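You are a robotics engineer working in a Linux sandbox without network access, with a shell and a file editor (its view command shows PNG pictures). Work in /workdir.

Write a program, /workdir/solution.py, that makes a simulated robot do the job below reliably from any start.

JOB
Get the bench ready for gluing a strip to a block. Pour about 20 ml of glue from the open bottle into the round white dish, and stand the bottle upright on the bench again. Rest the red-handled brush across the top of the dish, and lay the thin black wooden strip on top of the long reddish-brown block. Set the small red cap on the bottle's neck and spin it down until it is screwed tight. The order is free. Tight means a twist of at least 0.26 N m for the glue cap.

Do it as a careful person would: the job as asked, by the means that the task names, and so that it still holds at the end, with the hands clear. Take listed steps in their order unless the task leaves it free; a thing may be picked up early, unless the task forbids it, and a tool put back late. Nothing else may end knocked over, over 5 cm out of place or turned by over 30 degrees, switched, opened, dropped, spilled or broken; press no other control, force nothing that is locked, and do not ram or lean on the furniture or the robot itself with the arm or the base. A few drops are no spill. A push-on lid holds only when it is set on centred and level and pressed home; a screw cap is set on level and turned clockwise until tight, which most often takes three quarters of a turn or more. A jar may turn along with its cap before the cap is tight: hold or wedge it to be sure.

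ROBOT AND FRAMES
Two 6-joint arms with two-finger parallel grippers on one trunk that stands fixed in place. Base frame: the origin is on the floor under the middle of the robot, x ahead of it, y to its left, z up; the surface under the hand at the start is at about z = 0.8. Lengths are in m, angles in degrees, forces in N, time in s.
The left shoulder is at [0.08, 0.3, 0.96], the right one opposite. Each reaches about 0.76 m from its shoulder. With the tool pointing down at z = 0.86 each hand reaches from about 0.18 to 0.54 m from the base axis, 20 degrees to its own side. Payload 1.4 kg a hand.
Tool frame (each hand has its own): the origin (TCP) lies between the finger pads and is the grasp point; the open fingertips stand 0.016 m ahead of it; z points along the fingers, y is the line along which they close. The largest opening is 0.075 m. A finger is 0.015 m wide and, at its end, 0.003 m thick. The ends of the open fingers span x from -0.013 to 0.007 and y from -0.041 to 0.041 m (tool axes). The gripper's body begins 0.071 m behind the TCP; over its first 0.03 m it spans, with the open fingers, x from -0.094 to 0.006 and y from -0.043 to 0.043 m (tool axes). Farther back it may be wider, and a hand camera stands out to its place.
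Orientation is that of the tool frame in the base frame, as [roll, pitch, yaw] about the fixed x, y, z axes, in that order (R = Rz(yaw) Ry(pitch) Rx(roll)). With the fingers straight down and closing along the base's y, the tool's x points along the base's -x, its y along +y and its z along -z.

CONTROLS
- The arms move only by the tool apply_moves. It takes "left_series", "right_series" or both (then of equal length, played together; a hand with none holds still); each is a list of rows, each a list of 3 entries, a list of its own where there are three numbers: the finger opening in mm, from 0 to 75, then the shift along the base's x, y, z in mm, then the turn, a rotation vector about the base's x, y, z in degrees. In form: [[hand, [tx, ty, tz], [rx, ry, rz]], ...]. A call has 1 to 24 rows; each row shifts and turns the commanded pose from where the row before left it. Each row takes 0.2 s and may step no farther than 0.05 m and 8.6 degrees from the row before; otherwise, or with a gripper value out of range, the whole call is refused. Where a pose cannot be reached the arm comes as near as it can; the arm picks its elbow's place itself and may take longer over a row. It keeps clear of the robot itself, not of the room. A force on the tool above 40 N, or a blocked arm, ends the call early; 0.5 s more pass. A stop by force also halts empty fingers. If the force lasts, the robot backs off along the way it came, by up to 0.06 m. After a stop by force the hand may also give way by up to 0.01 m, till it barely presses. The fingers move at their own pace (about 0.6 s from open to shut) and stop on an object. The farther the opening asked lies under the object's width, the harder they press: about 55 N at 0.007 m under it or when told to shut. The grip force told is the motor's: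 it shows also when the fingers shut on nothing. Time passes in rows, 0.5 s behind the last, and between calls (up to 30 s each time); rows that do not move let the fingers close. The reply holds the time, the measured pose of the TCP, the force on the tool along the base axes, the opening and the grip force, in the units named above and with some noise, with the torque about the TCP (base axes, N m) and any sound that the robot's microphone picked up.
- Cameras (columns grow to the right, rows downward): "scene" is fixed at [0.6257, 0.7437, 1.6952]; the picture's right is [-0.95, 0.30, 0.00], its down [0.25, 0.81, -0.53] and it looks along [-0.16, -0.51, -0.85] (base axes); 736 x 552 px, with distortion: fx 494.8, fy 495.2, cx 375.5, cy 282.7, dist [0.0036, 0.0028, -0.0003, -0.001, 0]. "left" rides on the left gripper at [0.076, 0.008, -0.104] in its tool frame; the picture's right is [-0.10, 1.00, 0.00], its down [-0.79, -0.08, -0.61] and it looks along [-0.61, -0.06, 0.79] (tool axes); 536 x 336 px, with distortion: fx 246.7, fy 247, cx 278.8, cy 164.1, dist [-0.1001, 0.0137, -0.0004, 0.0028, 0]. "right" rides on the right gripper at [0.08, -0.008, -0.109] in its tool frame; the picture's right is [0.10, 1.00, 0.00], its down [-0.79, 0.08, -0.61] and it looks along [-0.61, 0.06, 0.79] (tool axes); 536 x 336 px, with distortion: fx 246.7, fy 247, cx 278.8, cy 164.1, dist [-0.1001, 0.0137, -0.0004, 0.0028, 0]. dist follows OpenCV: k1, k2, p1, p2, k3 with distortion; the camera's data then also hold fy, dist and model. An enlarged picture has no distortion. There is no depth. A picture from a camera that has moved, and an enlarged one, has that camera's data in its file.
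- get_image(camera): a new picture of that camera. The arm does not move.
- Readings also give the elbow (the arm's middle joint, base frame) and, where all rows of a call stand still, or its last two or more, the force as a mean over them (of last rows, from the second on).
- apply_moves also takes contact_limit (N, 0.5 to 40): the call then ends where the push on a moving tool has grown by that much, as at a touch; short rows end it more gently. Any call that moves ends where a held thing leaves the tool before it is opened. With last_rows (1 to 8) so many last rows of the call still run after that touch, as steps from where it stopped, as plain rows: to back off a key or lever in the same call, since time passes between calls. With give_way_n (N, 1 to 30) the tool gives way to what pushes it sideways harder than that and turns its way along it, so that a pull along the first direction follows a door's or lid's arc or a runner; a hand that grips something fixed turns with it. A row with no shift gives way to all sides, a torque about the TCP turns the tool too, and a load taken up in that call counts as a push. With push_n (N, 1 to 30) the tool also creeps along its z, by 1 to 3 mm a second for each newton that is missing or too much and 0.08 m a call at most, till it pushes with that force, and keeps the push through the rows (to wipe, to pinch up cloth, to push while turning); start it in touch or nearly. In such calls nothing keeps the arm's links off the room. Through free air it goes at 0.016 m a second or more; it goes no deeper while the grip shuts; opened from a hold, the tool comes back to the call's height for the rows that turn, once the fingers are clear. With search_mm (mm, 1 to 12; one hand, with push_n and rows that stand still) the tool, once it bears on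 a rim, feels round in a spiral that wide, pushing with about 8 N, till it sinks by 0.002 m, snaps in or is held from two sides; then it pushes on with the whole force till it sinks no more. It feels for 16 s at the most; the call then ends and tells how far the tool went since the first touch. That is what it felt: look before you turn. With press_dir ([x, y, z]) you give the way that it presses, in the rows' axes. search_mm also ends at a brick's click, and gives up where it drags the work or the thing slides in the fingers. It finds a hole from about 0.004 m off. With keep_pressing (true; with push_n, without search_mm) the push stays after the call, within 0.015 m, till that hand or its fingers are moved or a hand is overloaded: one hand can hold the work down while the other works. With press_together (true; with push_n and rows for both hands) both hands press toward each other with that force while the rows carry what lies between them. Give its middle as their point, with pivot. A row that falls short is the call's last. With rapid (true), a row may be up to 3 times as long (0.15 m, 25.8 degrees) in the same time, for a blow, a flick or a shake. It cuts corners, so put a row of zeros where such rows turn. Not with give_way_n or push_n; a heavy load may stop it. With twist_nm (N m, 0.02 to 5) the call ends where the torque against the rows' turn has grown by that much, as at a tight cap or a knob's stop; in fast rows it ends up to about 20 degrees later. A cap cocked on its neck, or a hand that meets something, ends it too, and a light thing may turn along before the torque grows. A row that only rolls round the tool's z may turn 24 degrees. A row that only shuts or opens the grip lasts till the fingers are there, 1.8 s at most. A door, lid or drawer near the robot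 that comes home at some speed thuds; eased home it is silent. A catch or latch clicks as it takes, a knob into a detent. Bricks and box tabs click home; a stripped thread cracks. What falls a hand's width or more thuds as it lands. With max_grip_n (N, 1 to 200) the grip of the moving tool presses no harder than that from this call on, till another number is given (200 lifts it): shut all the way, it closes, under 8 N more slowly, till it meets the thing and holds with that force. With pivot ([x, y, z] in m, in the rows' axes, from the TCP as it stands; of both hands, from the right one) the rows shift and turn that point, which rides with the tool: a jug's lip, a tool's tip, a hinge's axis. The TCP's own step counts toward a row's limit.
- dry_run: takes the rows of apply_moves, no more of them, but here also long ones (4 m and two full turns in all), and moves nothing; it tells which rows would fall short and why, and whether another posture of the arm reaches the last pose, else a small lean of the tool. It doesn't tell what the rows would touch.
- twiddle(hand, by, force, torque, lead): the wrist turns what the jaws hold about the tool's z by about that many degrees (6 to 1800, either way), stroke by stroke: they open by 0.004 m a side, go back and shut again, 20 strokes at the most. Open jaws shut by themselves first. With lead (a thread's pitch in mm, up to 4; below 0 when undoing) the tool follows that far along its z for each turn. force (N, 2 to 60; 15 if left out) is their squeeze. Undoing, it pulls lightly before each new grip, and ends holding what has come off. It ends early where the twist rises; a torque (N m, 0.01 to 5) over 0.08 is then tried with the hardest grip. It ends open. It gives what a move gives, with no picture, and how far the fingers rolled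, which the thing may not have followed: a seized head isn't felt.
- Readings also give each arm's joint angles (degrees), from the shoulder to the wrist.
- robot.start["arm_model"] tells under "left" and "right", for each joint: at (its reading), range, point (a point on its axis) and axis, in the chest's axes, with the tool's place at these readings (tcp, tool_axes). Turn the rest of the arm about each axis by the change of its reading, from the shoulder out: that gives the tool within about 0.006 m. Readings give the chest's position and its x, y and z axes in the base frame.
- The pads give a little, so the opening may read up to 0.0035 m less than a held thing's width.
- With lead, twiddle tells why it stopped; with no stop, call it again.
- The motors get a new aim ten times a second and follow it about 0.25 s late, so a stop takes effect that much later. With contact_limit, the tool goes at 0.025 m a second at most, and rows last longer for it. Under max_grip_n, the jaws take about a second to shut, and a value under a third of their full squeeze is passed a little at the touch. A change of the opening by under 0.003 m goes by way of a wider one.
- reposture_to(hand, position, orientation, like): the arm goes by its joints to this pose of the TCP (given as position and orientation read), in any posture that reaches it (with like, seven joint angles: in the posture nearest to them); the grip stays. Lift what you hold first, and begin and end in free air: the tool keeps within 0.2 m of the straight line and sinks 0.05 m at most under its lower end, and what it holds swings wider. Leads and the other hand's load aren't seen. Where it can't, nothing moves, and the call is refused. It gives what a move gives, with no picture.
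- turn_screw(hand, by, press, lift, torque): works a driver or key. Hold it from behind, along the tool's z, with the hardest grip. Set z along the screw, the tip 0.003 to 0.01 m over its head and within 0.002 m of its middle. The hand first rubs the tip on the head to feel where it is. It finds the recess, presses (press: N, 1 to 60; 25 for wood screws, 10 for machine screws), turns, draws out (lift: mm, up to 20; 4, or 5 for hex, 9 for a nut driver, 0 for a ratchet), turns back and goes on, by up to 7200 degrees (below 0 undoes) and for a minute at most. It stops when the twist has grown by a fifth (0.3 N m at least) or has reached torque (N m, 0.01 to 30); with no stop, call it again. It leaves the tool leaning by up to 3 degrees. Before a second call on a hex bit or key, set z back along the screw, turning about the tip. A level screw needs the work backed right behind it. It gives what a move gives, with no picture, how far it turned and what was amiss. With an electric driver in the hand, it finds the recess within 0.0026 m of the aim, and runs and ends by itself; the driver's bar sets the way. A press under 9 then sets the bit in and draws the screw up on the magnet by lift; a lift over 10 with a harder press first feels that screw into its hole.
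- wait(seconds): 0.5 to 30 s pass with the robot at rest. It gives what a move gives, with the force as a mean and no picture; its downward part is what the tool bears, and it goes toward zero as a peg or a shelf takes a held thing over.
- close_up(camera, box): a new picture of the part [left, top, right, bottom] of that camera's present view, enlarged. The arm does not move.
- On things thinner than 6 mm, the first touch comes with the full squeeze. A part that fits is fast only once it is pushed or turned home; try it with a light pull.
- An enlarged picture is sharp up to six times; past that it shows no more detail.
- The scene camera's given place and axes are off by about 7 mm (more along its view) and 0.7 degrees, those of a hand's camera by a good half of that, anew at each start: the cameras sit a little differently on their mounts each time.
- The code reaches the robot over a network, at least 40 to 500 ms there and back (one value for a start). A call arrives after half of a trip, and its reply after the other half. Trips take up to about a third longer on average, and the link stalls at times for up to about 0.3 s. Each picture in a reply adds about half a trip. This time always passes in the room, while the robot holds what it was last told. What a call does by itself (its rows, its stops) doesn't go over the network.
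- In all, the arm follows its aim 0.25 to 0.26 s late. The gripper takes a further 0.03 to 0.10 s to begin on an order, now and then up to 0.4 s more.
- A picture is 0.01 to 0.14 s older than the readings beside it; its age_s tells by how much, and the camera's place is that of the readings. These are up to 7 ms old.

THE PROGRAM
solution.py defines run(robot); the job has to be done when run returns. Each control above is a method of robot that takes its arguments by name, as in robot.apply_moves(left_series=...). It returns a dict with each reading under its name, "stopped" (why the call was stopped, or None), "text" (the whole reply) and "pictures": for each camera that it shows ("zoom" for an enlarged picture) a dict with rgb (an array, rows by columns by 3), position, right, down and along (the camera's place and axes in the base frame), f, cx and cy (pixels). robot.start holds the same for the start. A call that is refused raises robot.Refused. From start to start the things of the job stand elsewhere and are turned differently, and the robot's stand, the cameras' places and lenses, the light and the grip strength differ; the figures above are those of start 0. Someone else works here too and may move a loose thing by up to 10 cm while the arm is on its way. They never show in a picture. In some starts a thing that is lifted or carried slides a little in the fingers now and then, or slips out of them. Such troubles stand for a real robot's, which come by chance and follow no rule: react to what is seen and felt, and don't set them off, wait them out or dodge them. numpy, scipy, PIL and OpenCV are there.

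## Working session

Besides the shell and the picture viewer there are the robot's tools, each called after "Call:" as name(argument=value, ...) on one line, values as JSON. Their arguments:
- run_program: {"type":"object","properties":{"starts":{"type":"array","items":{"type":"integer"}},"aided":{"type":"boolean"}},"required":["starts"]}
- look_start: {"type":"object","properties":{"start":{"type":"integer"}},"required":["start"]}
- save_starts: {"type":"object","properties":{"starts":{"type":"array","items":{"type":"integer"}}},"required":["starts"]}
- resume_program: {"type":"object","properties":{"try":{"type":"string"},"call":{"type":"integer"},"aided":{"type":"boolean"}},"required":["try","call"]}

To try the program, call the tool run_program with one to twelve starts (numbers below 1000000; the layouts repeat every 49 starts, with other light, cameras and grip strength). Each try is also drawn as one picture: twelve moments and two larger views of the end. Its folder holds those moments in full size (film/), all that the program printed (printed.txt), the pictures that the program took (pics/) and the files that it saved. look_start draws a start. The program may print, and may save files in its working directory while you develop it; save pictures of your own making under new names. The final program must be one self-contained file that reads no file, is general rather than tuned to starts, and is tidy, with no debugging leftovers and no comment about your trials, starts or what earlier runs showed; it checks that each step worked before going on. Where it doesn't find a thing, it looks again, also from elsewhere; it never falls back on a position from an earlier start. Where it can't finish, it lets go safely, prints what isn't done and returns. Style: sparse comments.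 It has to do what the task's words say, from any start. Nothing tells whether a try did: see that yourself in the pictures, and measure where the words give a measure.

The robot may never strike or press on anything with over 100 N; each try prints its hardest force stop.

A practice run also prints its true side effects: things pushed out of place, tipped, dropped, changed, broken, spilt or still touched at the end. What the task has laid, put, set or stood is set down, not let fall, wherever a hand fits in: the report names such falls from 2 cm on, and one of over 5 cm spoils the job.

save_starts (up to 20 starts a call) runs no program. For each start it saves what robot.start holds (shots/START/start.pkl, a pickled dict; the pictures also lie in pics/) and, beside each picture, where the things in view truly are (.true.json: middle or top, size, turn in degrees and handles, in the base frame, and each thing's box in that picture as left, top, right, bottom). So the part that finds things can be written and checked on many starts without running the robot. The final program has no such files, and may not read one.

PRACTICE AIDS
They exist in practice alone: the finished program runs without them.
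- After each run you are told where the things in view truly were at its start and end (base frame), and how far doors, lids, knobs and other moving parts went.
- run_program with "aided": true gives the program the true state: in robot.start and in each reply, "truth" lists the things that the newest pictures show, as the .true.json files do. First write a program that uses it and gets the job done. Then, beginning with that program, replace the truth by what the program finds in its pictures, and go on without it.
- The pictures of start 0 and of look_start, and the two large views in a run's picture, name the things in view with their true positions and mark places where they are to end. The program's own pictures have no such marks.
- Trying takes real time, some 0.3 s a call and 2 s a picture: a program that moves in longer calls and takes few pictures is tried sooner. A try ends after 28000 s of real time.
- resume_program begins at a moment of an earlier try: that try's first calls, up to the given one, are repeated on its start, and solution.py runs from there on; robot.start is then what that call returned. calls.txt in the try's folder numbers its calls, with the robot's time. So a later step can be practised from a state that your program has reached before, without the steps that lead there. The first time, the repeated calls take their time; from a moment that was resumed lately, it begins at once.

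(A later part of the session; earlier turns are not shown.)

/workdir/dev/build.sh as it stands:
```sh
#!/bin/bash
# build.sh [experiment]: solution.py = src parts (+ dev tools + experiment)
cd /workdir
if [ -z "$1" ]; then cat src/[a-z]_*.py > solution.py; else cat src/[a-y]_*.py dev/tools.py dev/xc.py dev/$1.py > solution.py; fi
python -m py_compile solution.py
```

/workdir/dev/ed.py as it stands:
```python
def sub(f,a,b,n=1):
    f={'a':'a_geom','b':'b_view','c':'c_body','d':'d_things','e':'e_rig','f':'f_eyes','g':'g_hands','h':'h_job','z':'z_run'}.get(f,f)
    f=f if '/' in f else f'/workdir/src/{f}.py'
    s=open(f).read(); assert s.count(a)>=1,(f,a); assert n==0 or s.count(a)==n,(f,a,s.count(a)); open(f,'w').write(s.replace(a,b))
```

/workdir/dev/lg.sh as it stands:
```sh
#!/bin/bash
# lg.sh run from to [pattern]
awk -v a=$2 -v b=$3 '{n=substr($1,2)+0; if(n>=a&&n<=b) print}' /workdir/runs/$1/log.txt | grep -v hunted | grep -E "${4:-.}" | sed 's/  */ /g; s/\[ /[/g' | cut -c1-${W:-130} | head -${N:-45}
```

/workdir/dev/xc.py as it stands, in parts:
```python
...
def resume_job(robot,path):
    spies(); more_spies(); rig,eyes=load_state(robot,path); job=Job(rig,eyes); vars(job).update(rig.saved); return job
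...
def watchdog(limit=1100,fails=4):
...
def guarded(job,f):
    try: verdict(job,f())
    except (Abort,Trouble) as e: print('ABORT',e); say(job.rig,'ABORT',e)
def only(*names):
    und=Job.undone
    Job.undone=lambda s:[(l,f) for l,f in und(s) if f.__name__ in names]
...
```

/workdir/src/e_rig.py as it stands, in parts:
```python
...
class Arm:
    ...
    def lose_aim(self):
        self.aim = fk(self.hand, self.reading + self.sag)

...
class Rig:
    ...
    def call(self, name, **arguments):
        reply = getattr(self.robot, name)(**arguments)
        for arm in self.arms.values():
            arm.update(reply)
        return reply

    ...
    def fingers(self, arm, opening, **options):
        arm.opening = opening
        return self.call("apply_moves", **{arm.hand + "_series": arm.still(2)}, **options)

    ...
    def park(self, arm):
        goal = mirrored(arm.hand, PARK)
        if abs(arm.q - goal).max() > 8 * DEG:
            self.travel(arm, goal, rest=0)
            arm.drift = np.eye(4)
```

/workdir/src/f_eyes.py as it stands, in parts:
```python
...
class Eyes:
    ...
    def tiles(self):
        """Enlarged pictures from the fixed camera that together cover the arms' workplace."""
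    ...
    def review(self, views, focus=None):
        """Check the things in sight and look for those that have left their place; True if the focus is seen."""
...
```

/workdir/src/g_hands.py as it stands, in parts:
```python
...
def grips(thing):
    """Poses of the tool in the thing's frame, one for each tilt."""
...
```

```bash
cd /workdir; cat src/d_things.py
```

```text
# ---------------------------------------------------------------- the things

def lathe(*rings, count=28):
    angle = np.arange(count) * 2 * np.pi / count
    return np.vstack([np.c_[r * np.cos(angle), r * np.sin(angle), np.full(count, z)] for r, z in rings]) / 1000


def slab(outline, *layers):
    """A shape symmetric about z = 8 mm; each layer is a half thickness and how far it stays inside the outline."""
    start = outline[0][0]
    return np.array([[max(x, start + inset * (start < -80)), side * max(y - inset, 0), 8 + way * half]
                     for x, y in outline for half, inset in layers for side in (1, -1) for way in (1, -1)]) / 1000


def facing_up(x, y, z):
    points = box(x, y, [z])
    return points, np.tile(UP, (len(points), 1))


def facing_out(*rings, rise=0.0):
    points = lathe(*rings, count=14)
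    return points, unit(unit(points * [1, 1, 0]) + rise * UP)


def sides(x, y, z):
    along, across = np.linspace(-0.8, 0.8, 5) * x, np.linspace(-0.8, 0.8, 5) * y
    return (np.vstack([box(along, [-y], [z]), box(along, [y], [z]), box([-x], across, [z]), box([x], across, [z])]),
            np.repeat([[0, -1.0, 0], [0, 1, 0], [-1, 0, 0], [1, 0, 0]], 5, 0))


def outward(view, T, points, tangents):
    """Pixels of points on a closed curve and its outward normals in the picture."""
    uv = view.project(carry(T, points))
    along = unit(view.project(carry(T, points + 1e-3 * tangents)) - uv)
    normal = np.c_[along[:, 1], -along[:, 0]]
    return uv, normal * np.sign((normal * (uv - uv.mean(0))).sum(1))[:, None]


def summit(merit, height, steps):
    """Per row, the middle of the peak of height around the best merit, and the index of that."""
    best = np.clip(np.argmax(merit, 1), 3, merit.shape[1] - 4)
    row, around = np.arange(len(best)), best[:, None] + np.arange(-3, 4)
    top = height[row[:, None], around]
    weight = np.maximum(top - 0.6 * top.max(1, keepdims=True), 0) + 1e-6
    return (weight * steps[around]).sum(1) / weight.sum(1), (row, best)


class Thing:
    """Convex parts (for outlines), colour probes (for finding) and a size; x is its length."""

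    def __init__(self, name, size, symmetry, parts, probes, seed, ring=None, seat=None):
        self.name, self.size, self.symmetry = name, np.array(size) / 1000, symmetry * DEG
        self.seat = (seat or size[2]) / 1000
        self.parts, self.probes, self.ring = parts, probes, ring
        self.seed = seed[0], np.array(seed[1]) / 1000
        self.round = symmetry == 0
        self.T = self.support = None
        self.lost = False
        x, y, z = size[0] / 2, size[1] / 2, size[2]
        self.fence = facing_out((x + 5, 0)) if self.round else sides(x + 5, y + 5, 0)
        self.skin = np.vstack([part for _, part in parts]) if self.round else box(
            np.linspace(-x, x, int(x / 7) + 1), [-y, y], [0, z])

    @property
    def place(self):
        return self.T[:3, 3]

    @property
    def level(self):
        """The height of what it lies on."""
        return BENCH + (self.support.seat if self.support else 0)

    @property
    def known(self):
        return self.T is not None and not self.lost

    def distance(self, points, T=None):
        local = carry(inv(self.T if T is None else T), points)
        height = abs(local[..., 2] - self.size[2] / 2) - self.size[2] / 2
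        if self.round:
            radius = self.size[0] / 2
            if self.name == "bottle":
                radius = np.interp(local[..., 2], [0.07, 0.091], [radius, 0.0145])
            out = [np.hypot(local[..., 0], local[..., 1]) - radius, height]
        else:
            out = [abs(local[..., 0]) - self.size[0] / 2, abs(local[..., 1]) - self.size[1] / 2, height]
        return np.linalg.norm(np.maximum(out, 0), axis=0) + np.minimum(np.max(out, 0), 0)

    def silhouette(self, view, T=None):
        T = self.T if T is None else T
        if view.depth(carry(T, self.skin)).min() < 0.02:
            return np.zeros(view.shape, bool)
        return fill(view.shape, [view.project(carry(T, part)) for _, part in self.parts]) > 0

    def score(self, view, poses, ground=None):
        """How well the colours fit at each pose, and how much of the thing is in sight there."""
        def probe(points, normals, image, cull=True):
            world = carry(poses, points)
            uv = view.project(world)
            front = (unit(view.T[:3, 3] - world) * carry(pose(poses[:, :3, :3]), normals)).sum(-1) > 0.15
            front |= not cull
            return sample(image, uv), front & view.shows(uv), front

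        total, shown, count = np.ones(len(poses)), 0, 0
        for colour, (points, normals) in self.probes:
            value, seen, front = probe(points, normals, view.colour(colour))
            total *= np.where(seen.any(1), (value * seen).sum(1) / np.maximum(seen.sum(1), 1) + 0.02, 0.7)
            shown, count = shown + seen.sum(1), count + front.sum(1)
        total **= 1 / len(self.probes)
        if ground is not None:
            points, normals = self.fence
            low, seen_low, _ = probe(points, normals, ground, False)
            high, seen_high, _ = probe(points + self.size * UP, normals, ground, False)
            free = np.where(seen_low & seen_high, 0.15 + 0.85 * np.maximum(low, high), 0.8)
            total *= free.mean(1) ** 2
        return total, shown / np.maximum(count, 1)

    def edges(self, view, T, reach):
        """Rows of model point, image normal and the edge seen near it; and how many were sought."""
        span = (reach * view.scale(carry(T, self.size * UP / 2)[0]) + 5.5) // 1
        steps = np.arange(-span, span + 0.1, 0.5)
        bias = np.exp(-0.5 * (steps[6:-6] / span) ** 2)
        outlines = [view.project(carry(T, part)).astype(np.float32) for _, part in self.parts]
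        hulls = [cv2.convexHull(uv, returnPoints=False)[:, 0] for uv in outlines]
        rows, count = [np.zeros((0, 7))], 0
        for k, ((colour, part), hull) in enumerate(zip(self.parts, hulls)):
            if colour is None:
                continue
            a, b = part[hull], part[np.roll(hull, -1)]
            length = np.linalg.norm(outlines[k][np.roll(hull, -1)] - outlines[k][hull], axis=1)
            at = np.r_[0, np.cumsum(length)]
            where = np.linspace(0, at[-1], int(np.clip(at[-1] / 3, 24, 110)), endpoint=False) + 0.01
            i = np.clip(np.searchsorted(at, where) - 1, 0, len(a) - 1)
            points = a[i] + ((where - at[i]) / np.maximum(length[i], 1e-6))[:, None] * (b[i] - a[i])
            uv, normal = outward(view, T, points, unit(b[i] - a[i]))
            keep = view.shows(uv, 3) & view.shows(uv + 3 * normal) & view.shows(uv - 3 * normal)
            for j, other in enumerate(hulls):
                if j != k:
                    keep &= [cv2.pointPolygonTest(outlines[j][other], p, True) < -2 for p in (uv + 2.5 * normal).tolist()]
            if keep.any():
                line = uv[keep, None] + steps[:, None] * normal[keep, None]
                seen, own = sample(view.contrast(), line), sample(view.colour(colour), line)
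                if self.name in ("block", "strip"):
                    own = np.maximum(own, sample(view.colour("shade"), line))
                slope = np.linalg.norm(seen[:, 8:-4] - seen[:, 4:-8], axis=-1)
                sharp = slope * (own[:, :-12] + 0.05) * view.shows(line[:, 6:-6])
                beyond = (1.15 - own[:, 12:]) * (1 + sample(view.colour("cork"), line[:, 12:]))
                found, best = summit(sharp * beyond * bias, slope, steps[6:-6])
                rows.append(np.c_[points[keep], normal[keep], uv[keep] + found[:, None] * normal[keep]][sharp[best] > 16])
                count += keep.sum()
        if self.ring and view.scale(carry(T, self.size * UP)[0]) > 1100:
            points = lathe(self.ring, count=72)
            uv, normal = outward(view, T, points, unit(np.cross(UP, points)))
            keep = view.shows(uv, 3) & (unit(points[:, :2]) @ unit(carry(inv(T), view.T[:3, 3])[0, :2]) > -0.1)
            if keep.any():
                red = sample(view.tone[..., 0], uv[keep, None] + steps[:, None] * normal[keep, None])
                red = red[:, 6:-6] - red.min(1, keepdims=True)
                found, best = summit(red * bias, red, steps[6:-6])
                rows.append(np.c_[points[keep], normal[keep], uv[keep] + found[:, None] * normal[keep]][red[best] > 0.15])
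                count += keep.sum()
        return np.vstack(rows), count

    def refine(self, views, place, prior, reaches=(0.005, 0.002, 0.001)):
        """Fit place(x) to the outline; prior holds the spread of each unknown. Returns pose and support."""
        x, prior, support = np.zeros(len(prior)), np.asarray(prior), 0.0
        for reach in reaches:
            data = [(view, *self.edges(view, place(x), reach)) for view in views]
            if sum(len(rows) for _, rows, _ in data) < 10:
                return place(x), 0.0

            depths = [view.depth(carry(place(x), rows[:, :3])) * max(1, view.scale(place(x)[:3, 3]) * 0.0005) for view, rows, _ in data]
            firm = np.sqrt(max(sum(map(len, depths)) / 30, 1)) / prior

            def misfit(x):
                errors = []
                for (view, rows, _), depth in zip(data, depths):
                    points = carry(place(x), rows[:, :3])
                    errors.append(((view.project(points) - rows[:, 5:]) * rows[:, 3:5]).sum(1) * view.depth(points) / depth)
                return np.concatenate(errors + [x * firm])
            fit = least_squares(misfit, x, bounds=(-4 * prior, 4 * prior), x_scale=prior, f_scale=0.8, xtol=1e-3, ftol=1e-4,
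                                loss="cauchy" if reach < 0.003 else "soft_l1")
            x = fit.x
            support = (abs(fit.fun[:-len(x)]) < 1.6).sum() / sum(count for _, _, count in data)
        return place(x), support

    def fit_flat(self, views, start, reaches=(0.007, 0.004, 0.002, 0.001), spread=0.02):
        return self.refine(views, lambda x: start @ standing(x[0], x[1], x[2], 0),
                           [spread, spread, 1e-3 if self.round else 15 * spread], reaches)

    def bare(self, view, T):
        """The share of its outline that shows only the surface it should lie on."""
        parts = [fill(view.shape, [view.project(carry(T, part))]).astype(int) * (1 if colour else -9) for colour, part in self.parts]
        inside = grow(np.sum(parts, 0) > 0, -1 - 0.0005 * view.scale(T[:3, 3])) & ~view.hidden
        under = np.maximum(view.colour("cork"), 0.35 * view.colour("maroon") * (self.support is not None and not self.support.round))
        return under[inside].mean() if inside.any() else 0.0

    def find(self, view, low, high, z, ground):
        """The best pose lying flat at height z between two corners, with its merit; None if unseen."""
        colour, seed = self.seed
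        v, u = np.nonzero((view.colour(colour) > 0.5) & ~view.hidden)
        if len(u) < 12:
            return None
        thin = np.random.default_rng(0).permutation(len(u))[:20000]
        spots = on_plane(view.T, view.rays(np.c_[u, v][thin]), z + seed[2])[:, :2]
        spots = spots[(spots > low + seed[0]).all(1) & (spots < high - seed[0]).all(1)]
        if not len(spots):
            return None
        cell = 0.004 if self.size[1] < 0.04 else 0.006
        if self.name == "felt":
            spots = (spots[::len(spots) // 1500 + 1, None] + box([-35, -18, 0, 18, 35], [-35, -18, 0, 18, 35], [0])[:, :2]).reshape(-1, 2)
        spots = np.unique(np.round(spots / cell), axis=0)[:, None] * cell
        yaw = np.arange(0, max(self.symmetry - 1e-6, 1e-6), 9 * DEG)
        centres = spots[::len(spots) * len(yaw) // 30000 + 1] - seed[0] * np.c_[np.cos(yaw), np.sin(yaw)]
        poses = standing(centres[..., 0], centres[..., 1], yaw, z).reshape(-1, 4, 4)
        if len(poses) > 3000:
            rough = view.project(carry(poses, self.probes[0][1][0][::2]))
            poses = poses[np.argsort(-sample(view.colour(self.probes[0][0]), rough).mean(1))[:6000]]
        score, shown = self.score(view, poses, ground)
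        score *= ramp(shown, 0.2, 0.7)
        best = None
        for _ in range(3):
            k = np.argmax(score)
            if score[k] < 0.25 or best and score[k] < best[1] ** 2:
                break
            score[np.linalg.norm(poses[:, :2, 3] - poses[k, :2, 3], axis=1) < 0.025] = 0
            T, support = self.fit_flat([view], poses[k])
            fit, sight = self.score(view, T[None], ground)
            merit = np.sqrt(fit[0]) * support * ramp(sight[0], 0.2, 0.7)
            if best is None or merit > best[1]:
                best = T, merit
        return best if best and best[1] > 0.35 else None


def make_things():
    """The things, tall and large ones first."""
    bulb = [(-82.5, 3), (-80, 8), (-75, 12.5), (-66, 15), (-56, 14), (-38, 9.5)]
    things = [
        Thing("bottle", (53, 53, 114), 0,
              [("label", lathe((26, 1), (26.8, 4), (26.8, 70), (24.7, 75), (14, 88))), ("label", lathe((11.6, 88), (11.6, 113.5)))],
              [("cream", facing_out((23, 77), (18, 83), rise=0.8)), ("label", facing_out((26.5, 15), (26.5, 35), (26.5, 58))),
               ("neck", facing_out((11.5, 97), (11.5, 108)))], ("cream", (0, 0, 80)), ring=(13.8, 88), seat=96),
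        Thing("dish", (69, 69, 35), 0, [("grey", lathe((31.5, 0.5), (33.3, 4), (34.8, 28), (35, 34.7)))],
              [("grey", (lathe((31.5, 35), (18, 35), count=14), np.tile(UP, (28, 1)))), ("grey", facing_out((33, 8), (33.5, 22)))],
              ("grey", (0, 0, 35)), seat=33),
        Thing("block", (195, 60, 18), 180, [("maroon", box([-97.5, 97.5], [-30, 30], [0, 18]))],
              [("maroon", facing_up(np.linspace(-90, 90, 7), [-23, 0, 23], 18))], ("maroon", (0, 0, 18))),
        Thing("brush", (165, 30, 16), 360,
              [("red", slab(bulb, (1.5, 0), (5, 3), (6.5, 8))), ("red", slab([(-40, 9.5), (-8, 9.5)], (2, 0), (5, 2.5))),
               ("grey", slab([(-8, 12), (28, 12)], (3, 0), (6, 2.5))),
               ("black", np.vstack([slab([(28, 12.3), (76, 13.3)], (3, 0), (5.5, 2)), slab([(82.5, 13)], (2, 0))]))],
              [("red", facing_up([-76, -58, -48, -38, -28, -16], [-5, 0, 5], 12)), ("grey", facing_up([0, 10, 20], [-7, 0, 7], 14)),
               ("black", facing_up([38, 55, 72], [-7, 0, 7], 13))], ("red", (-45, 0, 12))),
        Thing("cap", (29, 29, 24), 0, [("gloss", lathe((14.5, 0), (14.5, 22.5), (13.5, 24)))],
              [("red", facing_out((14.5, 4), (14.5, 14))), ("gloss", (lathe((11, 24), (5, 24), count=8), np.tile(UP, (16, 1))))],
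              ("red", (0, 0, 20))),
        Thing("strip", (89, 20, 7), 180, [("ebony", box([-44.2, 44.2], [-9.7, 9.7], [0, 6.9]))],
              [("ebony", facing_up(np.linspace(-40, 40, 7), [-6, 0, 6], 7))], ("ebony", (0, 0, 7))),
        Thing("felt", (70, 50, 30), 180, [("grey", box([-34, 34], [-24, 24], [1, 7])), (None, box([-33, 33], [-23, 23], [7, 30]))],
              [("grey", sides(35, 25, 4)), ("cork", facing_up([-22, 0, 22], [-14, 14], 30))], ("grey", (0, 0, 4))),
    ]
    return {thing.name: thing for thing in things}
```

```bash
cd /workdir; ls runs/046_start88 runs/052_start88 | grep state; W=170 N=40 dev/lg.sh 046_start88 230 500 "BEGIN|FAILED|END|seek|grasp|LACKS|ABORT"; cat runs/046_start88/printed.txt | tail; cat dev/x21.py; cat dev/ed.py
```

```text
state_131_tighten.pkl
state_19_lay_strip.pkl
state_200_rest_brush.pkl
state_41_pour.pkl
state_98_set_cap.pkl
lacks [] poured 18.3 cpu 92 wall 952
def run(robot):
    job=start(robot,900,99); rig,H=job.rig,job.hands; tap=rig.robot; rnd=np.random.default_rng(1); out=[]
    try:
      for k,name in enumerate(['brush','brush','strip','brush','brush','cap','brush','brush','strip','cap']):
        th=rig.things[name]; f=HANDLING[name][2]
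        if name=='brush': f=(15,40)[sum(o[0]=='b' for o in out)%2]; HANDLING[name]=(*HANDLING[name][:2],f,HANDLING[name][3])
        tag=f'{name[0]}{f}'
        try:
            job.eyes.hunt(th); arm=H.fetch(th,np.zeros((2,len(grips(th))))); t0=tap.t; tag+=arm.hand[0]+f'{lean(arm.T@pose(rx(np.pi)))/DEG:.0f}'
            for j in range(2):
                spots=H.spots(th); d=np.linalg.norm(spots[:,:3,3]-th.place,axis=1); c=3*abs(d-.2)
                if j: H.put(arm,lambda:(spots,c))
                else: H.bring(arm,lambda:(spots,c))
            out.append(tag+f':ok{tap.t-t0:.0f}s')
        except Trouble as e:
            z=th.place[2]-.8; say(rig,'FAILED',name,e); job.clear_hands(); t=tap.truth[name]
            out.append(tag+f':[{str(e)[-42:-22] if "stopped" in str(e) else str(e)} z{z*1000:.0f} tilt{t["tilt"]}]')
    except Abort as e: print(e)
    print(' '.join(out))
def sub(f,a,b,n=1):
    f={'a':'a_geom','b':'b_view','c':'c_body','d':'d_things','e':'e_rig','f':'f_eyes','g':'g_hands','h':'h_job','z':'z_run'}.get(f,f)
    f=f if '/' in f else f'/workdir/src/{f}.py'
    s=open(f).read(); assert s.count(a)>=1,(f,a); assert n==0 or s.count(a)==n,(f,a,s.count(a)); open(f,'w').write(s.replace(a,b))
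```

```bash
cd /workdir; cat runs/052_start88/printed.txt | tail -5; W=170 N=60 dev/lg.sh 052_start88 0 500 "FAILED|seek|grasp|ABORT" | tail -22; ls runs/052_start88 | head -30; sed -n 1,30p dev/tools.py
```

```text
STOP 41 row 11 (left hand): the held thing left the tool; the 
b15l16:[the commanded pose i z56 tilt0] b40:[the brush is out of reach z0 tilt0] s30l0:ok19s b15:[the brush is out of reach z0 tilt0] b40:[the brush is out of reach z0 tilt0] c30l1:ok20s b15:[the brush is out of reach z0 tilt0] b40:[the brush is out of reach z0 tilt0] s30l0:ok19s c30l1:ok23s
[26 56s] seek brush True [-1.1 -2.7 0. ] -1d lean 0/0
[27 60s] grasp left brush tilt 15 x 3 False [-1.1 -2.7 0. ] -1d lean 0/0 w 0.0497 drift [-0.1 -2.5 -0.9]
[38 76s] grasp left brush tilt 15 x 3 True [0.1 -1.5 0. ] 0d lean 0/0 w 0.025 drift [0.4 -1.8 -0.2]
[42 85s] FAILED brush a move was stopped: stopped in row 11 (left hand): the held thing left the tool; the commanded pose is now the measured one
[44 85s] seek brush True [-1.6 -1.5 0. ] -0d lean 0/0
[48 96s] FAILED brush the brush is out of reach
[54 108s] grasp left strip tilt 0 x 0 False [2.3 -0.1 0.5] -0d lean 0/0 w 0.0436 drift [-3.9 0. 0. ]
[65 123s] grasp left strip tilt 0 x 0 True [2.6 -0.1 -0.5] -0d lean 0/0 w 0.0193 drift [-3.4 -0.4 0.5]
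[77 145s] FAILED brush the brush is out of reach
[78 151s] FAILED brush the brush is out of reach
[88 169s] grasp left cap tilt 0 x 0 True [2.2 -0.4 0. ] lean 0/0 w 0.0277 drift [-3.4 0.7 -0.5]
[101 191s] FAILED brush the brush is out of reach
[102 197s] FAILED brush the brush is out of reach
[112 216s] grasp left strip tilt 0 x 0 True [2.3 0.2 0.5] -0d lean 0/0 w 0.0195 drift [-2.4 -0.4 0. ]
[134 254s] grasp left cap tilt 0 x 0 True [3. -0.5 0. ] lean 0/0 w 0.0273 drift [-3.3 0.6 -0.3]
c25_brush.pkl
calls.txt
film
film.png
h112_strip.pkl
h114_strip.pkl
h116_strip.pkl
h118_strip.pkl
h134_cap.pkl
h136_cap.pkl
h138_cap.pkl
h140_cap.pkl
h38_brush.pkl
h40_brush.pkl
h65_strip.pkl
h67_strip.pkl
h69_strip.pkl
h71_strip.pkl
h88_cap.pkl
h90_cap.pkl
h92_cap.pkl
h94_cap.pkl
hang.txt
log.txt
pics
printed.txt
solution.py

import pickle, time, os, faulthandler
HANG=[]
def rearm():
    if not HANG: HANG.append(open('hang.txt','w'))
    faulthandler.dump_traceback_later(240,file=HANG[0])
np.set_printoptions(precision=2,suppress=True,linewidth=200)
NM={'glue bottle':'bottle','glue dish':'dish','glue brush':'brush','ebony strip':'strip','mahogany block':'block','glue cap':'cap','felt buffing block':'felt'}
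class Tap:
    def __init__(s,robot,count=0):
        s.r=robot; s.start=robot.start; s.Refused=robot.Refused; s.count=count; s.truth={}; s.log=[]; s.t=0; s.wall={}; s.note(robot.start)
    def note(s,r):
        s.t=r.get('time_s',s.t)
        for t in r.get('truth',[]) or []:
            s.truth[NM.get(t['name'],t['name'])]=t
    def __getattr__(s,name):
        def f(**k):
            w=time.time(); t=s.t; rearm(); r=getattr(s.r,name)(**k); rearm(); s.count+=1; s.note(r); s.last=r; a=s.wall.setdefault(name,[0,0,0]); a[0]+=1; a[1]+=time.time()-w; a[2]+=s.t-t
            s.log.append((name,k,{a:b for a,b in r.items() if a!='pictures'}))
            if r.get('stopped'): print('STOP',s.count,r['stopped'][11:65])
            return r
        return f
    def pose(s,n):
        t=s.truth[n]; return standing(t['centre'][0],t['centre'][1],t['yaw']*DEG,t['foot_top_z'][0])
def use_truth(rig,names=None):
    for n,th in rig.things.items():
        if n in rig.robot.truth and (names is None or n in names): th.T=rig.robot.pose(n)
    b=rig.robot.truth.get('cork-faced assembly bench')
    if b: rig.low=np.array(b['top'][:2])-[.29,.62]; rig.high=np.array(b['top'][:2])+[.29,.62]
def save_state(rig,eyes,name,job=None,quiet=False):
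```

```bash
cd /workdir/dev; python - <<'E'
from ed import sub
sub('g',"+ 0.9 * (abs(grips(thing)[:, 0, 3]) > 0.04)","+ 2.5 * off_middle(grips(thing))")
sub('g','''def turns(thing, step=15):''','''def off_middle(grip):
    return abs(grip[..., 0, 3]) > 0.04


def turns(thing, step=15):''')
sub('g',"rig.fingers(arm, 0, max_grip_n=squeeze)","rig.fingers(arm, 0, max_grip_n=45 if off_middle(grip) else squeeze)")
E
sed -n 44,50p ../runs/052_start88/calls.txt | cut -c1-150
cat > x20.py <<'E'
def run(robot):
    job=resume_job(robot,'/workdir/runs/046_start88/state_19_lay_strip.pkl'); rig,eyes=job.rig,job.eyes
    watchdog(900,3); rig.call('wait',seconds=.5)
    for a in rig.arms.values(): a.lose_aim()
    for a in rig.arms.values(): rig.park(a)
    eyes.review(eyes.tiles()); job.brush.lost=True
    only('rest_brush'); guarded(job,job.work)
E
./build.sh x20
```

```text
44 85.9 s close_up
45 88.3 s apply_moves
46 90.5 s apply_moves
47 90.9 s get_image
48 95.7 s apply_moves
49 98.7 s apply_moves
50 102.4 s apply_moves
```

Call:
resume_program(try="052_start88", call=47, aided=true)

```text
start 88: the program ran to its end; ended at 158 s after 39 calls; force stops 0; side effects: none; picture: runs/057_start88/film.png
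truly, at the start (base frame, m): glue bottle middle [0.372, -0.007, 0.857], turned -107.0 degrees; glue dish middle [0.485, -0.046, 0.817], turned 47.0 degrees; cork-faced assembly bench top [0.59, 0.07, 0.8], turned -180.0 degrees; glue brush middle [0.526, 0.287, 0.808], turned 29.0 degrees; ebony strip middle [0.331, 0.089, 0.803], turned 34.0 degrees; mahogany block middle [0.531, -0.244, 0.809], turned -1.0 degrees; glue cap middle [0.411, 0.17, 0.812], turned -180.0 degrees; felt buffing block middle [0.581, 0.19, 0.815], turned -180.0 degrees
truly, at the end (base frame, m): glue bottle middle [0.372, -0.007, 0.857], turned -107.0 degrees; glue dish middle [0.485, -0.046, 0.817], turned 47.0 degrees; cork-faced assembly bench top [0.59, 0.07, 0.8], turned -180.0 degrees; glue brush middle [0.488, -0.049, 0.842], turned -80.0 degrees; ebony strip middle [0.331, 0.089, 0.803], turned 34.0 degrees; mahogany block middle [0.531, -0.244, 0.809], turned -1.0 degrees; glue cap middle [0.411, 0.17, 0.812], turned -180.0 degrees
lacks [] poured 0.0 cpu 7 wall 53
```

```bash
cd /workdir; W=170 N=30 dev/lg.sh 057_start88 0 500 | cut -c1-170
```

```text
[24 97s] confirm brush 0.00 0.02 bare 1.00 [-52.3 53.6 0. ] 18d lean 0/0 was [-52.3 53.6 0. ] 18d lean 0/0
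[25 97s] seek brush True [0.3 -1.5 0. ] -0d lean 0/0
[25 97s] confirm strip 1.00 1.02 bare 0.13 [2.3 -0.2 0.5] -0d lean 0/0 was [10. 5.1 0.5] -1d lean 0/0
[28 97s] confirm brush 0.66 0.82 bare 0.27 [0.3 -1.4 0. ] -1d lean 0/0 was [0.3 -1.5 0. ] -0d lean 0/0
[29 97s] seek brush True [0.2 -1.5 0. ] -0d lean 0/0
[29 97s] confirm strip 0.98 1.02 bare 0.13 [2.2 -0.2 0.5] -0d lean 0/0 was [2.3 -0.2 0.5] -0d lean 0/0
[29 97s] BEGIN rest_brush
[42 126s] hold brush 0.70 change [1.1 -0.4 -1.1] [-0. 1. -1.] belief [0.2 -1. -0. ] 0d lean 0/0 w 0.0285
[42 126s] grasp left brush tilt 50 x -73 True [0.2 -1. 0. ] 0d lean 0/0 w 0.0285 drift [0.5 -1.5 1.1]
[45 131s] hold brush 0.55 change [0.3 -0.3 0.7] [-0. -1. -0.] belief [0.4 -1. 1. ] 0d lean 1/1 w 0.0285
[48 140s] hold brush 0.66 change [-0.9 -0.2 -1.7] [-0. 1. -0.] belief [1.9 1.7 1.8] -0d lean 1/2 w 0.0285
[50 145s] lowered [2.5 -0.9 0.6] [1.8 1.6 0. ] 0d lean 1/1
[54 150s] released left
[54 150s] END rest_brush
[58 156s] confirm strip 0.98 1.02 bare 0.13 [2.3 -0.2 0.5] -0d lean 0/0 was [2.3 -0.2 0.5] -0d lean 0/0
[58 156s] LACKS []
```

```bash
cd /workdir; dev/build.sh x18
```

```text
(no output)
```

Call:
run_program(starts=[147,149,150,151,153,154,155,156,157,159,161,162], aided=true)

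```text
start 147: the program ran to its end; ended at 441 s after 279 calls; force stops 0; side effects: none; picture: runs/058_start147/film.png
truly, at the start (base frame, m): glue bottle middle [0.593, 0.138, 0.857], turned 177.0 degrees; glue dish middle [0.521, 0.037, 0.817], turned 127.0 degrees; cork-faced assembly bench top [0.64, 0.07, 0.8], turned -180.0 degrees; glue brush middle [0.536, 0.54, 0.808], turned -64.0 degrees; ebony strip middle [0.518, 0.207, 0.803], turned -85.0 degrees; mahogany block middle [0.544, -0.076, 0.809], turned 1.0 degrees; glue cap middle [0.52, 0.323, 0.812], turned -180.0 degrees; felt buffing block middle [0.69, 0.343, 0.815], turned -180.0 degrees
truly, at the end (base frame, m): glue bottle middle [0.402, 0.133, 0.857], turned 148.0 degrees; glue dish middle [0.521, 0.037, 0.817], turned 127.0 degrees; cork-faced assembly bench top [0.64, 0.07, 0.8], turned -180.0 degrees; glue brush middle [0.529, 0.034, 0.842], turned -1.0 degrees; ebony strip middle [0.544, -0.078, 0.821], turned 1.0 degrees; mahogany block middle [0.544, -0.076, 0.809], turned 1.0 degrees; glue cap middle [0.402, 0.133, 0.906], turned -144.0 degrees
STOP 239 row 6 (left hand): the held thing left the tool; the c
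rest_brush: a move was stopped: stopped in row 6 (left hand): the held thing left the tool; the commanded pose is now the measured one
lacks [] poured 18.8 cpu 45 wall 883

start 149: the program ran to its end; ended at 433 s after 269 calls; force stops 0; side effects: none; picture: runs/058_start149/film.png
truly, at the start (base frame, m): glue bottle middle [0.692, 0.007, 0.857], turned 146.0 degrees; glue dish middle [0.483, -0.135, 0.817], turned -2.0 degrees; cork-faced assembly bench top [0.64, 0.22, 0.8], turned -180.0 degrees; glue brush middle [0.515, 0.365, 0.808], turned -128.0 degrees; ebony strip middle [0.434, -0.021, 0.803], turned 94.0 degrees; mahogany block middle [0.564, -0.375, 0.809], turned -178.0 degrees; glue cap middle [0.52, 0.137, 0.812], turned -180.0 degrees; felt buffing block middle [0.69, 0.157, 0.815], turned -180.0 degrees
truly, at the end (base frame, m): glue bottle middle [0.398, -0.004, 0.857], turned 166.0 degrees; glue dish middle [0.483, -0.135, 0.817], turned -2.0 degrees; cork-faced assembly bench top [0.64, 0.22, 0.8], turned -180.0 degrees; glue brush middle [0.483, -0.138, 0.842], turned 151.0 degrees; ebony strip middle [0.562, -0.375, 0.821], turned 2.0 degrees; mahogany block middle [0.564, -0.375, 0.809], turned -178.0 degrees; glue cap middle [0.398, -0.004, 0.906], turned -127.0 degrees
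lacks [] poured 19.3 cpu 47 wall 935

start 150: the program ran to its end; ended at 505 s after 303 calls; force stops 0; side effects: none; picture: runs/058_start150/film.png
truly, at the start (base frame, m): glue bottle middle [0.604, 0.005, 0.857], turned 163.0 degrees; glue dish middle [0.672, -0.119, 0.817], turned 133.0 degrees; cork-faced assembly bench top [0.49, 0.07, 0.8], turned -180.0 degrees; glue brush middle [0.56, 0.368, 0.808], turned -12.0 degrees; ebony strip middle [0.462, -0.06, 0.803], turned -101.0 degrees; mahogany block middle [0.407, -0.298, 0.809], turned -16.0 degrees; glue cap middle [0.525, 0.17, 0.812], turned -180.0 degrees; felt buffing block middle [0.695, 0.19, 0.815], turned -180.0 degrees
truly, at the end (base frame, m): glue bottle middle [0.48, -0.077, 0.857], turned 149.0 degrees; glue dish middle [0.673, -0.119, 0.817], turned 134.0 degrees; cork-faced assembly bench top [0.49, 0.07, 0.8], turned -180.0 degrees; glue brush middle [0.678, -0.119, 0.842], turned 9.0 degrees; ebony strip middle [0.407, -0.298, 0.821], turned 164.0 degrees; mahogany block middle [0.407, -0.298, 0.809], turned -16.0 degrees; glue cap middle [0.48, -0.077, 0.906], turned -130.0 degrees
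lacks [] poured 21.5 cpu 42 wall 953

start 151: the program ran to its end; ended at 572 s after 336 calls; force stops 0; side effects: none; picture: runs/058_start151/film.png
truly, at the start (base frame, m): glue bottle middle [0.638, -0.136, 0.857], turned 100.0 degrees; glue dish middle [0.658, -0.221, 0.817], turned -179.0 degrees; cork-faced assembly bench top [0.59, 0.02, 0.8], turned -180.0 degrees; glue brush middle [0.521, 0.23, 0.808], turned -71.0 degrees; ebony strip middle [0.34, -0.231, 0.803], turned -107.0 degrees; mahogany block middle [0.499, -0.266, 0.809], turned -11.0 degrees; glue cap middle [0.47, -0.001, 0.812], turned -180.0 degrees; felt buffing block middle [0.64, 0.019, 0.815], turned -180.0 degrees
truly, at the end (base frame, m): glue bottle middle [0.35, 0.173, 0.857], turned 179.0 degrees; glue dish middle [0.658, -0.221, 0.817], turned -179.0 degrees; cork-faced assembly bench top [0.59, 0.02, 0.8], turned -180.0 degrees; glue brush middle [0.664, -0.219, 0.842], turned 169.0 degrees; ebony strip middle [0.498, -0.265, 0.821], turned 169.0 degrees; mahogany block middle [0.499, -0.266, 0.809], turned -11.0 degrees; glue cap middle [0.35, 0.173, 0.905], turned -37.0 degrees
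pour: the bottle has slid in the fingers
STOP 102 row 8 (right hand): the held thing left the tool; the 
pour: a move was stopped: stopped in row 8 (right hand): the held thing left the tool; the commanded pose is now the measured one
lacks [] poured 17.8 cpu 44 wall 1030

start 153: the program ran to its end; ended at 519 s after 255 calls; force stops 0; side effects: none; picture: runs/058_start153/film.png
truly, at the start (base frame, m): glue bottle middle [0.487, 0.248, 0.857], turned 90.0 degrees; glue dish middle [0.486, 0.071, 0.817], turned -46.0 degrees; cork-faced assembly bench top [0.54, 0.12, 0.8], turned -180.0 degrees; glue brush middle [0.308, 0.412, 0.808], turned 178.0 degrees; ebony strip middle [0.37, 0.146, 0.803], turned 112.0 degrees; mahogany block middle [0.277, -0.13, 0.809], turned 88.0 degrees; glue cap middle [0.42, 0.265, 0.812], turned -180.0 degrees; felt buffing block middle [0.59, 0.285, 0.815], turned -180.0 degrees
truly, at the end (base frame, m): glue bottle middle [0.329, 0.065, 0.857], turned 51.0 degrees; glue dish middle [0.486, 0.071, 0.817], turned -46.0 degrees; cork-faced assembly bench top [0.54, 0.12, 0.8], turned -180.0 degrees; glue brush middle [0.488, 0.072, 0.842], turned 48.0 degrees; ebony strip middle [0.273, -0.128, 0.821], turned 90.0 degrees; mahogany block middle [0.277, -0.13, 0.809], turned 88.0 degrees; glue cap middle [0.329, 0.065, 0.906], turned -152.0 degrees; felt buffing block middle [0.59, 0.285, 0.815], turned -180.0 degrees
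lacks [] poured 18.8 cpu 45 wall 974

start 154: the program ran to its end; ended at 517 s after 309 calls; force stops 0; side effects: none; picture: runs/058_start154/film.png
truly, at the start (base frame, m): glue bottle middle [0.632, 0.107, 0.857], turned 101.0 degrees; glue dish middle [0.593, -0.211, 0.817], turned 95.0 degrees; cork-faced assembly bench top [0.54, 0.02, 0.8], turned -180.0 degrees; glue brush middle [0.52, 0.268, 0.808], turned 129.0 degrees; ebony strip middle [0.456, -0.081, 0.803], turned -126.0 degrees; mahogany block middle [0.437, -0.24, 0.809], turned -180.0 degrees; glue cap middle [0.551, 0.12, 0.812], turned -180.0 degrees; felt buffing block middle [0.721, 0.14, 0.815], turned -180.0 degrees
truly, at the end (base frame, m): glue bottle middle [0.469, -0.039, 0.857], turned 124.0 degrees; glue dish middle [0.593, -0.211, 0.817], turned 95.0 degrees; cork-faced assembly bench top [0.54, 0.02, 0.8], turned -180.0 degrees; glue brush middle [0.6, -0.213, 0.842], turned -41.0 degrees; ebony strip middle [0.437, -0.24, 0.821], turned -180.0 degrees; mahogany block middle [0.437, -0.24, 0.809], turned -180.0 degrees; glue cap middle [0.469, -0.039, 0.906], turned -113.0 degrees
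lacks [] poured 18.8 cpu 43 wall 959

start 155: the program ran to its end; ended at 505 s after 287 calls; force stops 0; side effects: none; picture: runs/058_start155/film.png
truly, at the start (base frame, m): glue bottle middle [0.562, 0.164, 0.857], turned 100.0 degrees; glue dish middle [0.628, -0.135, 0.817], turned 102.0 degrees; cork-faced assembly bench top [0.59, 0.07, 0.8], turned -180.0 degrees; glue brush middle [0.534, 0.387, 0.808], turned -176.0 degrees; ebony strip middle [0.387, -0.01, 0.803], turned -79.0 degrees; mahogany block middle [0.594, -0.285, 0.809], turned -166.0 degrees; glue cap middle [0.47, 0.139, 0.812], turned -180.0 degrees; felt buffing block middle [0.64, 0.159, 0.815], turned -180.0 degrees
truly, at the end (base frame, m): glue bottle middle [0.455, -0.105, 0.857], turned 66.0 degrees; glue dish middle [0.628, -0.135, 0.817], turned 102.0 degrees; cork-faced assembly bench top [0.59, 0.07, 0.8], turned -180.0 degrees; glue brush middle [0.625, -0.135, 0.842], turned -167.0 degrees; ebony strip middle [0.599, -0.286, 0.821], turned -166.0 degrees; mahogany block middle [0.594, -0.285, 0.809], turned -166.0 degrees; glue cap middle [0.455, -0.105, 0.906], turned -65.0 degrees
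lacks [] poured 19.9 cpu 42 wall 949

start 156: the program ran to its end; ended at 527 s after 282 calls; force stops 0; side effects: glue tipped; glue is still touched; picture: runs/058_start156/film.png
truly, at the start (base frame, m): glue bottle middle [0.484, 0.147, 0.857], turned -99.0 degrees; glue dish middle [0.576, -0.02, 0.817], turned 13.0 degrees; cork-faced assembly bench top [0.54, 0.02, 0.8], turned -180.0 degrees; glue brush middle [0.5, 0.55, 0.808], turned 31.0 degrees; ebony strip middle [0.327, -0.019, 0.803], turned 26.0 degrees; mahogany block middle [0.332, -0.149, 0.809], turned -27.0 degrees; glue cap middle [0.42, 0.307, 0.812], turned -180.0 degrees; felt buffing block middle [0.59, 0.327, 0.815], turned -180.0 degrees
truly, at the end (base frame, m): glue bottle middle [0.621, 0.001, 0.883], turned -87.0 degrees; glue dish middle [0.576, -0.02, 0.817], turned 13.0 degrees; cork-faced assembly bench top [0.54, 0.02, 0.8], turned -180.0 degrees; glue brush middle [0.5, 0.55, 0.808], turned 31.0 degrees; ebony strip middle [0.321, -0.146, 0.821], turned -29.0 degrees; mahogany block middle [0.332, -0.149, 0.809], turned -27.0 degrees; felt buffing block middle [0.59, 0.327, 0.815], turned -180.0 degrees; glue cap middle [0.42, 0.307, 0.812], turned -180.0 degrees
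pour: the dish is not in sight
pour: the dish is not in sight
pour: the dish is not in sight
pour: the dish is not in sight
pour: the dish is not in sight
pour: the dish is not in sight
ABORT too many failures

start 157: the program ran to its end; ended at 672 s after 345 calls; force stops 0; side effects: none; picture: runs/058_start157/film.png
truly, at the start (base frame, m): glue bottle middle [0.483, 0.255, 0.857], turned 79.0 degrees; glue dish middle [0.63, 0.072, 0.817], turned -147.0 degrees; cork-faced assembly bench top [0.59, 0.07, 0.8], turned -180.0 degrees; glue brush middle [0.556, 0.514, 0.808], turned -106.0 degrees; ebony strip middle [0.506, 0.186, 0.803], turned 163.0 degrees; mahogany block middle [0.415, -0.108, 0.809], turned 83.0 degrees; glue cap middle [0.47, 0.365, 0.812], turned -180.0 degrees; felt buffing block middle [0.64, 0.385, 0.815], turned -180.0 degrees
truly, at the end (base frame, m): glue bottle middle [0.458, 0.138, 0.857], turned 68.0 degrees; glue dish middle [0.63, 0.072, 0.817], turned -146.0 degrees; cork-faced assembly bench top [0.59, 0.07, 0.8], turned -180.0 degrees; glue brush middle [0.632, 0.069, 0.842], turned -176.0 degrees; ebony strip middle [0.417, -0.107, 0.821], turned 83.0 degrees; mahogany block middle [0.415, -0.108, 0.809], turned 83.0 degrees; glue cap middle [0.458, 0.138, 0.906], turned -146.0 degrees
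STOP 309 row 8 (left hand): the held thing left the tool; the c
rest_brush: a move was stopped: stopped in row 8 (left hand): the held thing left the tool; the commanded pose is now the measured one
lacks [] poured 19.3 cpu 45 wall 1091

start 159: the program ran to its end; ended at 418 s after 265 calls; force stops 0; side effects: none; picture: runs/058_start159/film.png
truly, at the start (base frame, m): glue bottle middle [0.57, -0.144, 0.857], turned 36.0 degrees; glue dish middle [0.531, -0.312, 0.817], turned -25.0 degrees; cork-faced assembly bench top [0.54, 0.02, 0.8], turned -180.0 degrees; glue brush middle [0.298, 0.136, 0.808], turned -108.0 degrees; ebony strip middle [0.39, -0.24, 0.803], turned -135.0 degrees; mahogany block middle [0.359, -0.396, 0.809], turned -13.0 degrees; glue cap middle [0.42, -0.031, 0.812], turned -180.0 degrees; felt buffing block middle [0.59, -0.011, 0.815], turned -180.0 degrees
truly, at the end (base frame, m): glue bottle middle [0.37, -0.178, 0.857], turned 49.0 degrees; glue dish middle [0.531, -0.312, 0.817], turned -25.0 degrees; cork-faced assembly bench top [0.54, 0.02, 0.8], turned -180.0 degrees; glue brush middle [0.53, -0.309, 0.842], turned 128.0 degrees; ebony strip middle [0.36, -0.396, 0.821], turned 166.0 degrees; mahogany block middle [0.359, -0.396, 0.809], turned -13.0 degrees; glue cap middle [0.37, -0.178, 0.906], turned -132.0 degrees
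lacks [] poured 18.3 cpu 36 wall 859

start 161: the program ran to its end; ended at 526 s after 335 calls; force stops 0; side effects: none; picture: runs/058_start161/film.png
truly, at the start (base frame, m): glue bottle middle [0.62, 0.094, 0.857], turned 140.0 degrees; glue dish middle [0.659, -0.062, 0.817], turned 142.0 degrees; cork-faced assembly bench top [0.59, 0.02, 0.8], turned -180.0 degrees; glue brush middle [0.497, 0.488, 0.808], turned -46.0 degrees; ebony strip middle [0.299, 0.015, 0.803], turned 91.0 degrees; mahogany block middle [0.437, -0.052, 0.809], turned -149.0 degrees; glue cap middle [0.47, 0.29, 0.812], turned -180.0 degrees; felt buffing block middle [0.64, 0.31, 0.815], turned -180.0 degrees
truly, at the end (base frame, m): glue bottle middle [0.354, 0.1, 0.857], turned 121.0 degrees; glue dish middle [0.659, -0.062, 0.817], turned 142.0 degrees; cork-faced assembly bench top [0.59, 0.02, 0.8], turned -180.0 degrees; glue brush middle [0.662, -0.059, 0.842], turned -167.0 degrees; ebony strip middle [0.42, -0.063, 0.821], turned -149.0 degrees; mahogany block middle [0.437, -0.052, 0.809], turned -149.0 degrees; glue cap middle [0.354, 0.1, 0.906], turned -147.0 degrees
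lay_strip: the strip has slid in the fingers
pour: the bottle has slid in the fingers
lacks [] poured 19.3 cpu 43 wall 1013

start 162: the program ran to its end; ended at 436 s after 275 calls; force stops 0; side effects: none; picture: runs/058_start162/film.png
truly, at the start (base frame, m): glue bottle middle [0.522, 0.16, 0.857], turned -144.0 degrees; glue dish middle [0.445, 0.014, 0.817], turned -167.0 degrees; cork-faced assembly bench top [0.54, 0.07, 0.8], turned -180.0 degrees; glue brush middle [0.533, 0.447, 0.808], turned 20.0 degrees; ebony strip middle [0.335, 0.208, 0.803], turned 37.0 degrees; mahogany block middle [0.326, -0.141, 0.809], turned 173.0 degrees; glue cap middle [0.42, 0.28, 0.812], turned -180.0 degrees; felt buffing block middle [0.59, 0.3, 0.815], turned -180.0 degrees
truly, at the end (base frame, m): glue bottle middle [0.332, 0.135, 0.857], turned -154.0 degrees; glue dish middle [0.445, 0.014, 0.817], turned -167.0 degrees; cork-faced assembly bench top [0.54, 0.07, 0.8], turned -180.0 degrees; glue brush middle [0.447, 0.014, 0.842], turned 16.0 degrees; ebony strip middle [0.367, -0.146, 0.821], turned -7.0 degrees; mahogany block middle [0.326, -0.141, 0.809], turned 173.0 degrees; glue cap middle [0.332, 0.135, 0.906], turned -136.0 degrees; felt buffing block middle [0.59, 0.3, 0.815], turned -180.0 degrees
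lacks [] poured 18.3 cpu 51 wall 896
```

```bash
cd /workdir; W=150 N=60 dev/lg.sh 058_start156 38 135 | cut -c1-150; ls runs/058_start156 | grep -v "^h[0-9]" | head -40; cat dev/gl.sh; dev/gl.sh 058
```

```text
[39 66s] not located
[39 66s] hold strip 0.96 change [-0.1 -0.3 0.1] [-0. -0. -0.] belief [0.1 -2.4 -0.8] -1d lean 1/2 w 0.0191
[39 66s] confirm dish 0.42 0.82 bare 0.11 [-22.6 -14.9 0.5] lean 0/0 was [-13.9 -8.7 0.5] lean 0/0
[39 66s] confirm block 1.00 1.02 bare 0.00 [-10.7 1.6 0. ] -2d lean 0/0 was [-11.2 -6.6 0. ] -0d lean 0/0
[41 70s] lowered [0.5 -0.5 -0.5] [-0.3 -2.9 -1. ] -1d lean 0/2
[45 74s] confirm strip 0.99 1.02 bare 0.02 [-6.4 1.4 0.5] -2d lean 0/0 was [-1.4 -2. 0.5] -0d lean 0/0
[45 74s] released right
[45 74s] END lay_strip
[45 74s] BEGIN pour
[50 93s] confirm dish 1.00 1.02 bare 0.00 [3.2 -0.8 0.5] lean 0/0 was [-13.9 -8.7 0.5] lean 0/0
[57 103s] hold bottle 0.81 change [0.3 -0.2 0.1] [-0. -0. -0.] belief [2.3 -1.6 0. ] lean 0/0 w 0.0521
[57 103s] grasp left bottle tilt -55 x -0 True [2.3 -1.6 0. ] lean 0/0 w 0.0521 drift [-3.1 -3.5 -0.9]
[60 106s] hold bottle 0.85 change [0.1 0.2 0. ] [0. -0. -0.] belief [2.1 -0.8 -0. ] lean 0/0 w 0.0521
[61 106s] hold bottle 0.85 change [0.1 0. -0. ] [0. -0. -0.] belief [2.2 -0.7 0. ] lean 0/0 w 0.0521
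[64 115s] hold bottle 0.85 change [0.2 -1.5 0.7] [-1. -0. 0.] belief [2.6 -0.7 1.5] lean 49/49 w 0.0521
[66 120s] confirm dish 1.00 1.01 bare 0.00 [-3.5 7.9 0.5] lean 0/0 was [3.2 -0.8 0.5] lean 0/0
[68 120s] glue 0.0 tilt 48.9 [3.3 -1.3 2.2] lean 49/49
[70 124s] hold bottle 0.82 change [0.1 1.4 -0.5] [1. -0. 0.] belief [2.7 -1.5 0.9] lean 65/65 w 0.0521
[70 124s] confirm dish 0.77 1.02 bare 0.00 [2.6 -0.8 0.5] lean 0/0 was [-3.5 7.9 0.5] lean 0/0
[73 129s] FAILED pour the dish is not in sight
[77 140s] hold bottle 0.75 change [-0.5 -0.3 -0.3] [-0. 0. 0.] belief [3.6 -1. 0.7] lean 1/1 w 0.0521
[80 145s] lowered [-0.3 -0.4 -0. ] [1.7 -2.4 -0. ] lean 0/0
[84 151s] released left
[86 157s] BEGIN pour
[90 169s] confirm block 1.00 1.02 bare 0.02 [3.6 -2.9 0. ] 0d lean 0/0 was [-9. 2.9 0. ] -2d lean 0/0
[99 181s] hold bottle 0.75 change [-0.8 -2.9 -0.9] [-2. 1. 0.] belief [3.3 -1.3 0. ] lean 0/0 w 0.0525
[99 181s] grasp left bottle tilt -55 x -0 True [3.3 -1.3 0. ] lean 0/0 w 0.0525 drift [-3.5 -3.1 -0.1]
[103 186s] hold bottle 0.74 change [0. -0.3 -0.2] [-0. -0. 0.] belief [2.7 -0.4 -0. ] lean 1/1 w 0.0525
[104 186s] hold bottle 0.72 change [-0.1 0.3 -0. ] [0. 0. 0.] belief [2.7 -0.6 -0.2] lean 1/1 w 0.0525
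[107 195s] hold bottle 0.86 change [1.5 -0.2 2.6] [-0. -1. -1.] belief [4.1 -0.2 1.3] lean 49/49 w 0.0525
[109 200s] confirm dish 1.00 1.01 bare 0.00 [-3.5 8. 0.5] lean 0/0 was [2.6 -0.8 0.5] lean 0/0
[111 200s] glue 0.0 tilt 49.9 [2.4 -0.8 3. ] lean 50/49
[113 204s] hold bottle 0.84 change [-0.1 3.1 -0.9] [2. 0. 0.] belief [2.2 -1.3 2.7] lean 65/65 w 0.0525
[113 204s] confirm dish 0.70 1.02 bare 0.00 [3. -0.8 0.5] lean 0/0 was [-3.5 8. 0.5] lean 0/0
[116 209s] FAILED pour the dish is not in sight
[120 220s] hold bottle 0.73 change [-0.7 -0.3 -0.4] [-0. 0. 0.] belief [3.7 0.9 1.8] lean 5/3 w 0.0525
[124 226s] lowered [0.4 -0.6 1.3] [2.4 -0.6 0.5] lean 4/2
[128 231s] released left
[130 238s] BEGIN pour
c212_cap.pkl
calls.txt
film
film.png
glue.pkl
hang.txt
log.txt
pics
printed.txt
solution.py
state_130_pour.pkl
state_173_pour.pkl
state_20_lay_strip.pkl
state_215_pour.pkl
state_255_pour.pkl
state_45_pour.pkl
state_86_pour.pkl
#!/bin/bash
cd /workdir/runs; for d in $1_start*; do echo -n "${d#*start}: "; grep -E "glue " $d/log.txt | awk '$4>0{printf "%s@%s ", $4,$6}' | cut -c1-200; done
147: 1.9@85.9 4.6@87.4 8.1@88.4 12.8@89.1 15.1@89.1 16.7@89.2 18.8@89.2 18.8@68.9 
149: 0.1@83.9 1.8@85.7 4.5@87.2 10.4@88.4 13.0@89.2 15.1@89.0 17.2@89.0 19.3@68.7 
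150: 2.1@85.6 5.7@87.2 11.6@88.5 13.0@88.3 16.2@88.9 18.3@88.9 21.5@68.9 
151: 0.3@84.3 2.7@85.1 5.4@86.2 10.9@87.6 12.8@87.9 13.5@88.5 16.7@88.6 17.8@68.8 
153: 0.7@84.0 3.3@85.0 6.1@86.1 12.4@87.4 14.1@87.5 15.1@87.9 18.3@87.7 18.8@69.3 
154: 0.3@83.8 3.1@85.4 5.5@86.2 8.8@87.7 13.0@88.6 15.1@88.3 16.2@88.4 18.3@88.5 18.8@68.8 
155: 0.2@83.6 3.6@86.1 6.4@87.2 12.5@88.0 14.6@88.0 15.6@88.3 18.3@88.6 19.9@69.4 
156: 157: 1.8@83.6 5.2@85.1 11.6@86.4 13.0@86.6 13.0@86.5 14.1@87.2 16.7@87.4 18.3@87.8 19.3@68.8 
159: 1.9@85.6 4.4@87.0 7.0@88.3 12.7@89.3 14.6@89.4 16.2@89.4 17.8@89.9 18.3@69.0 
161: 1.3@86.1 4.3@87.2 10.6@88.7 13.0@88.7 14.6@88.7 16.7@89.2 18.8@89.0 19.3@68.9 
162: 2.4@85.8 5.8@87.1 11.7@88.1 12.8@88.2 13.5@89.0 15.6@89.0 17.2@89.1 18.3@69.4 
```

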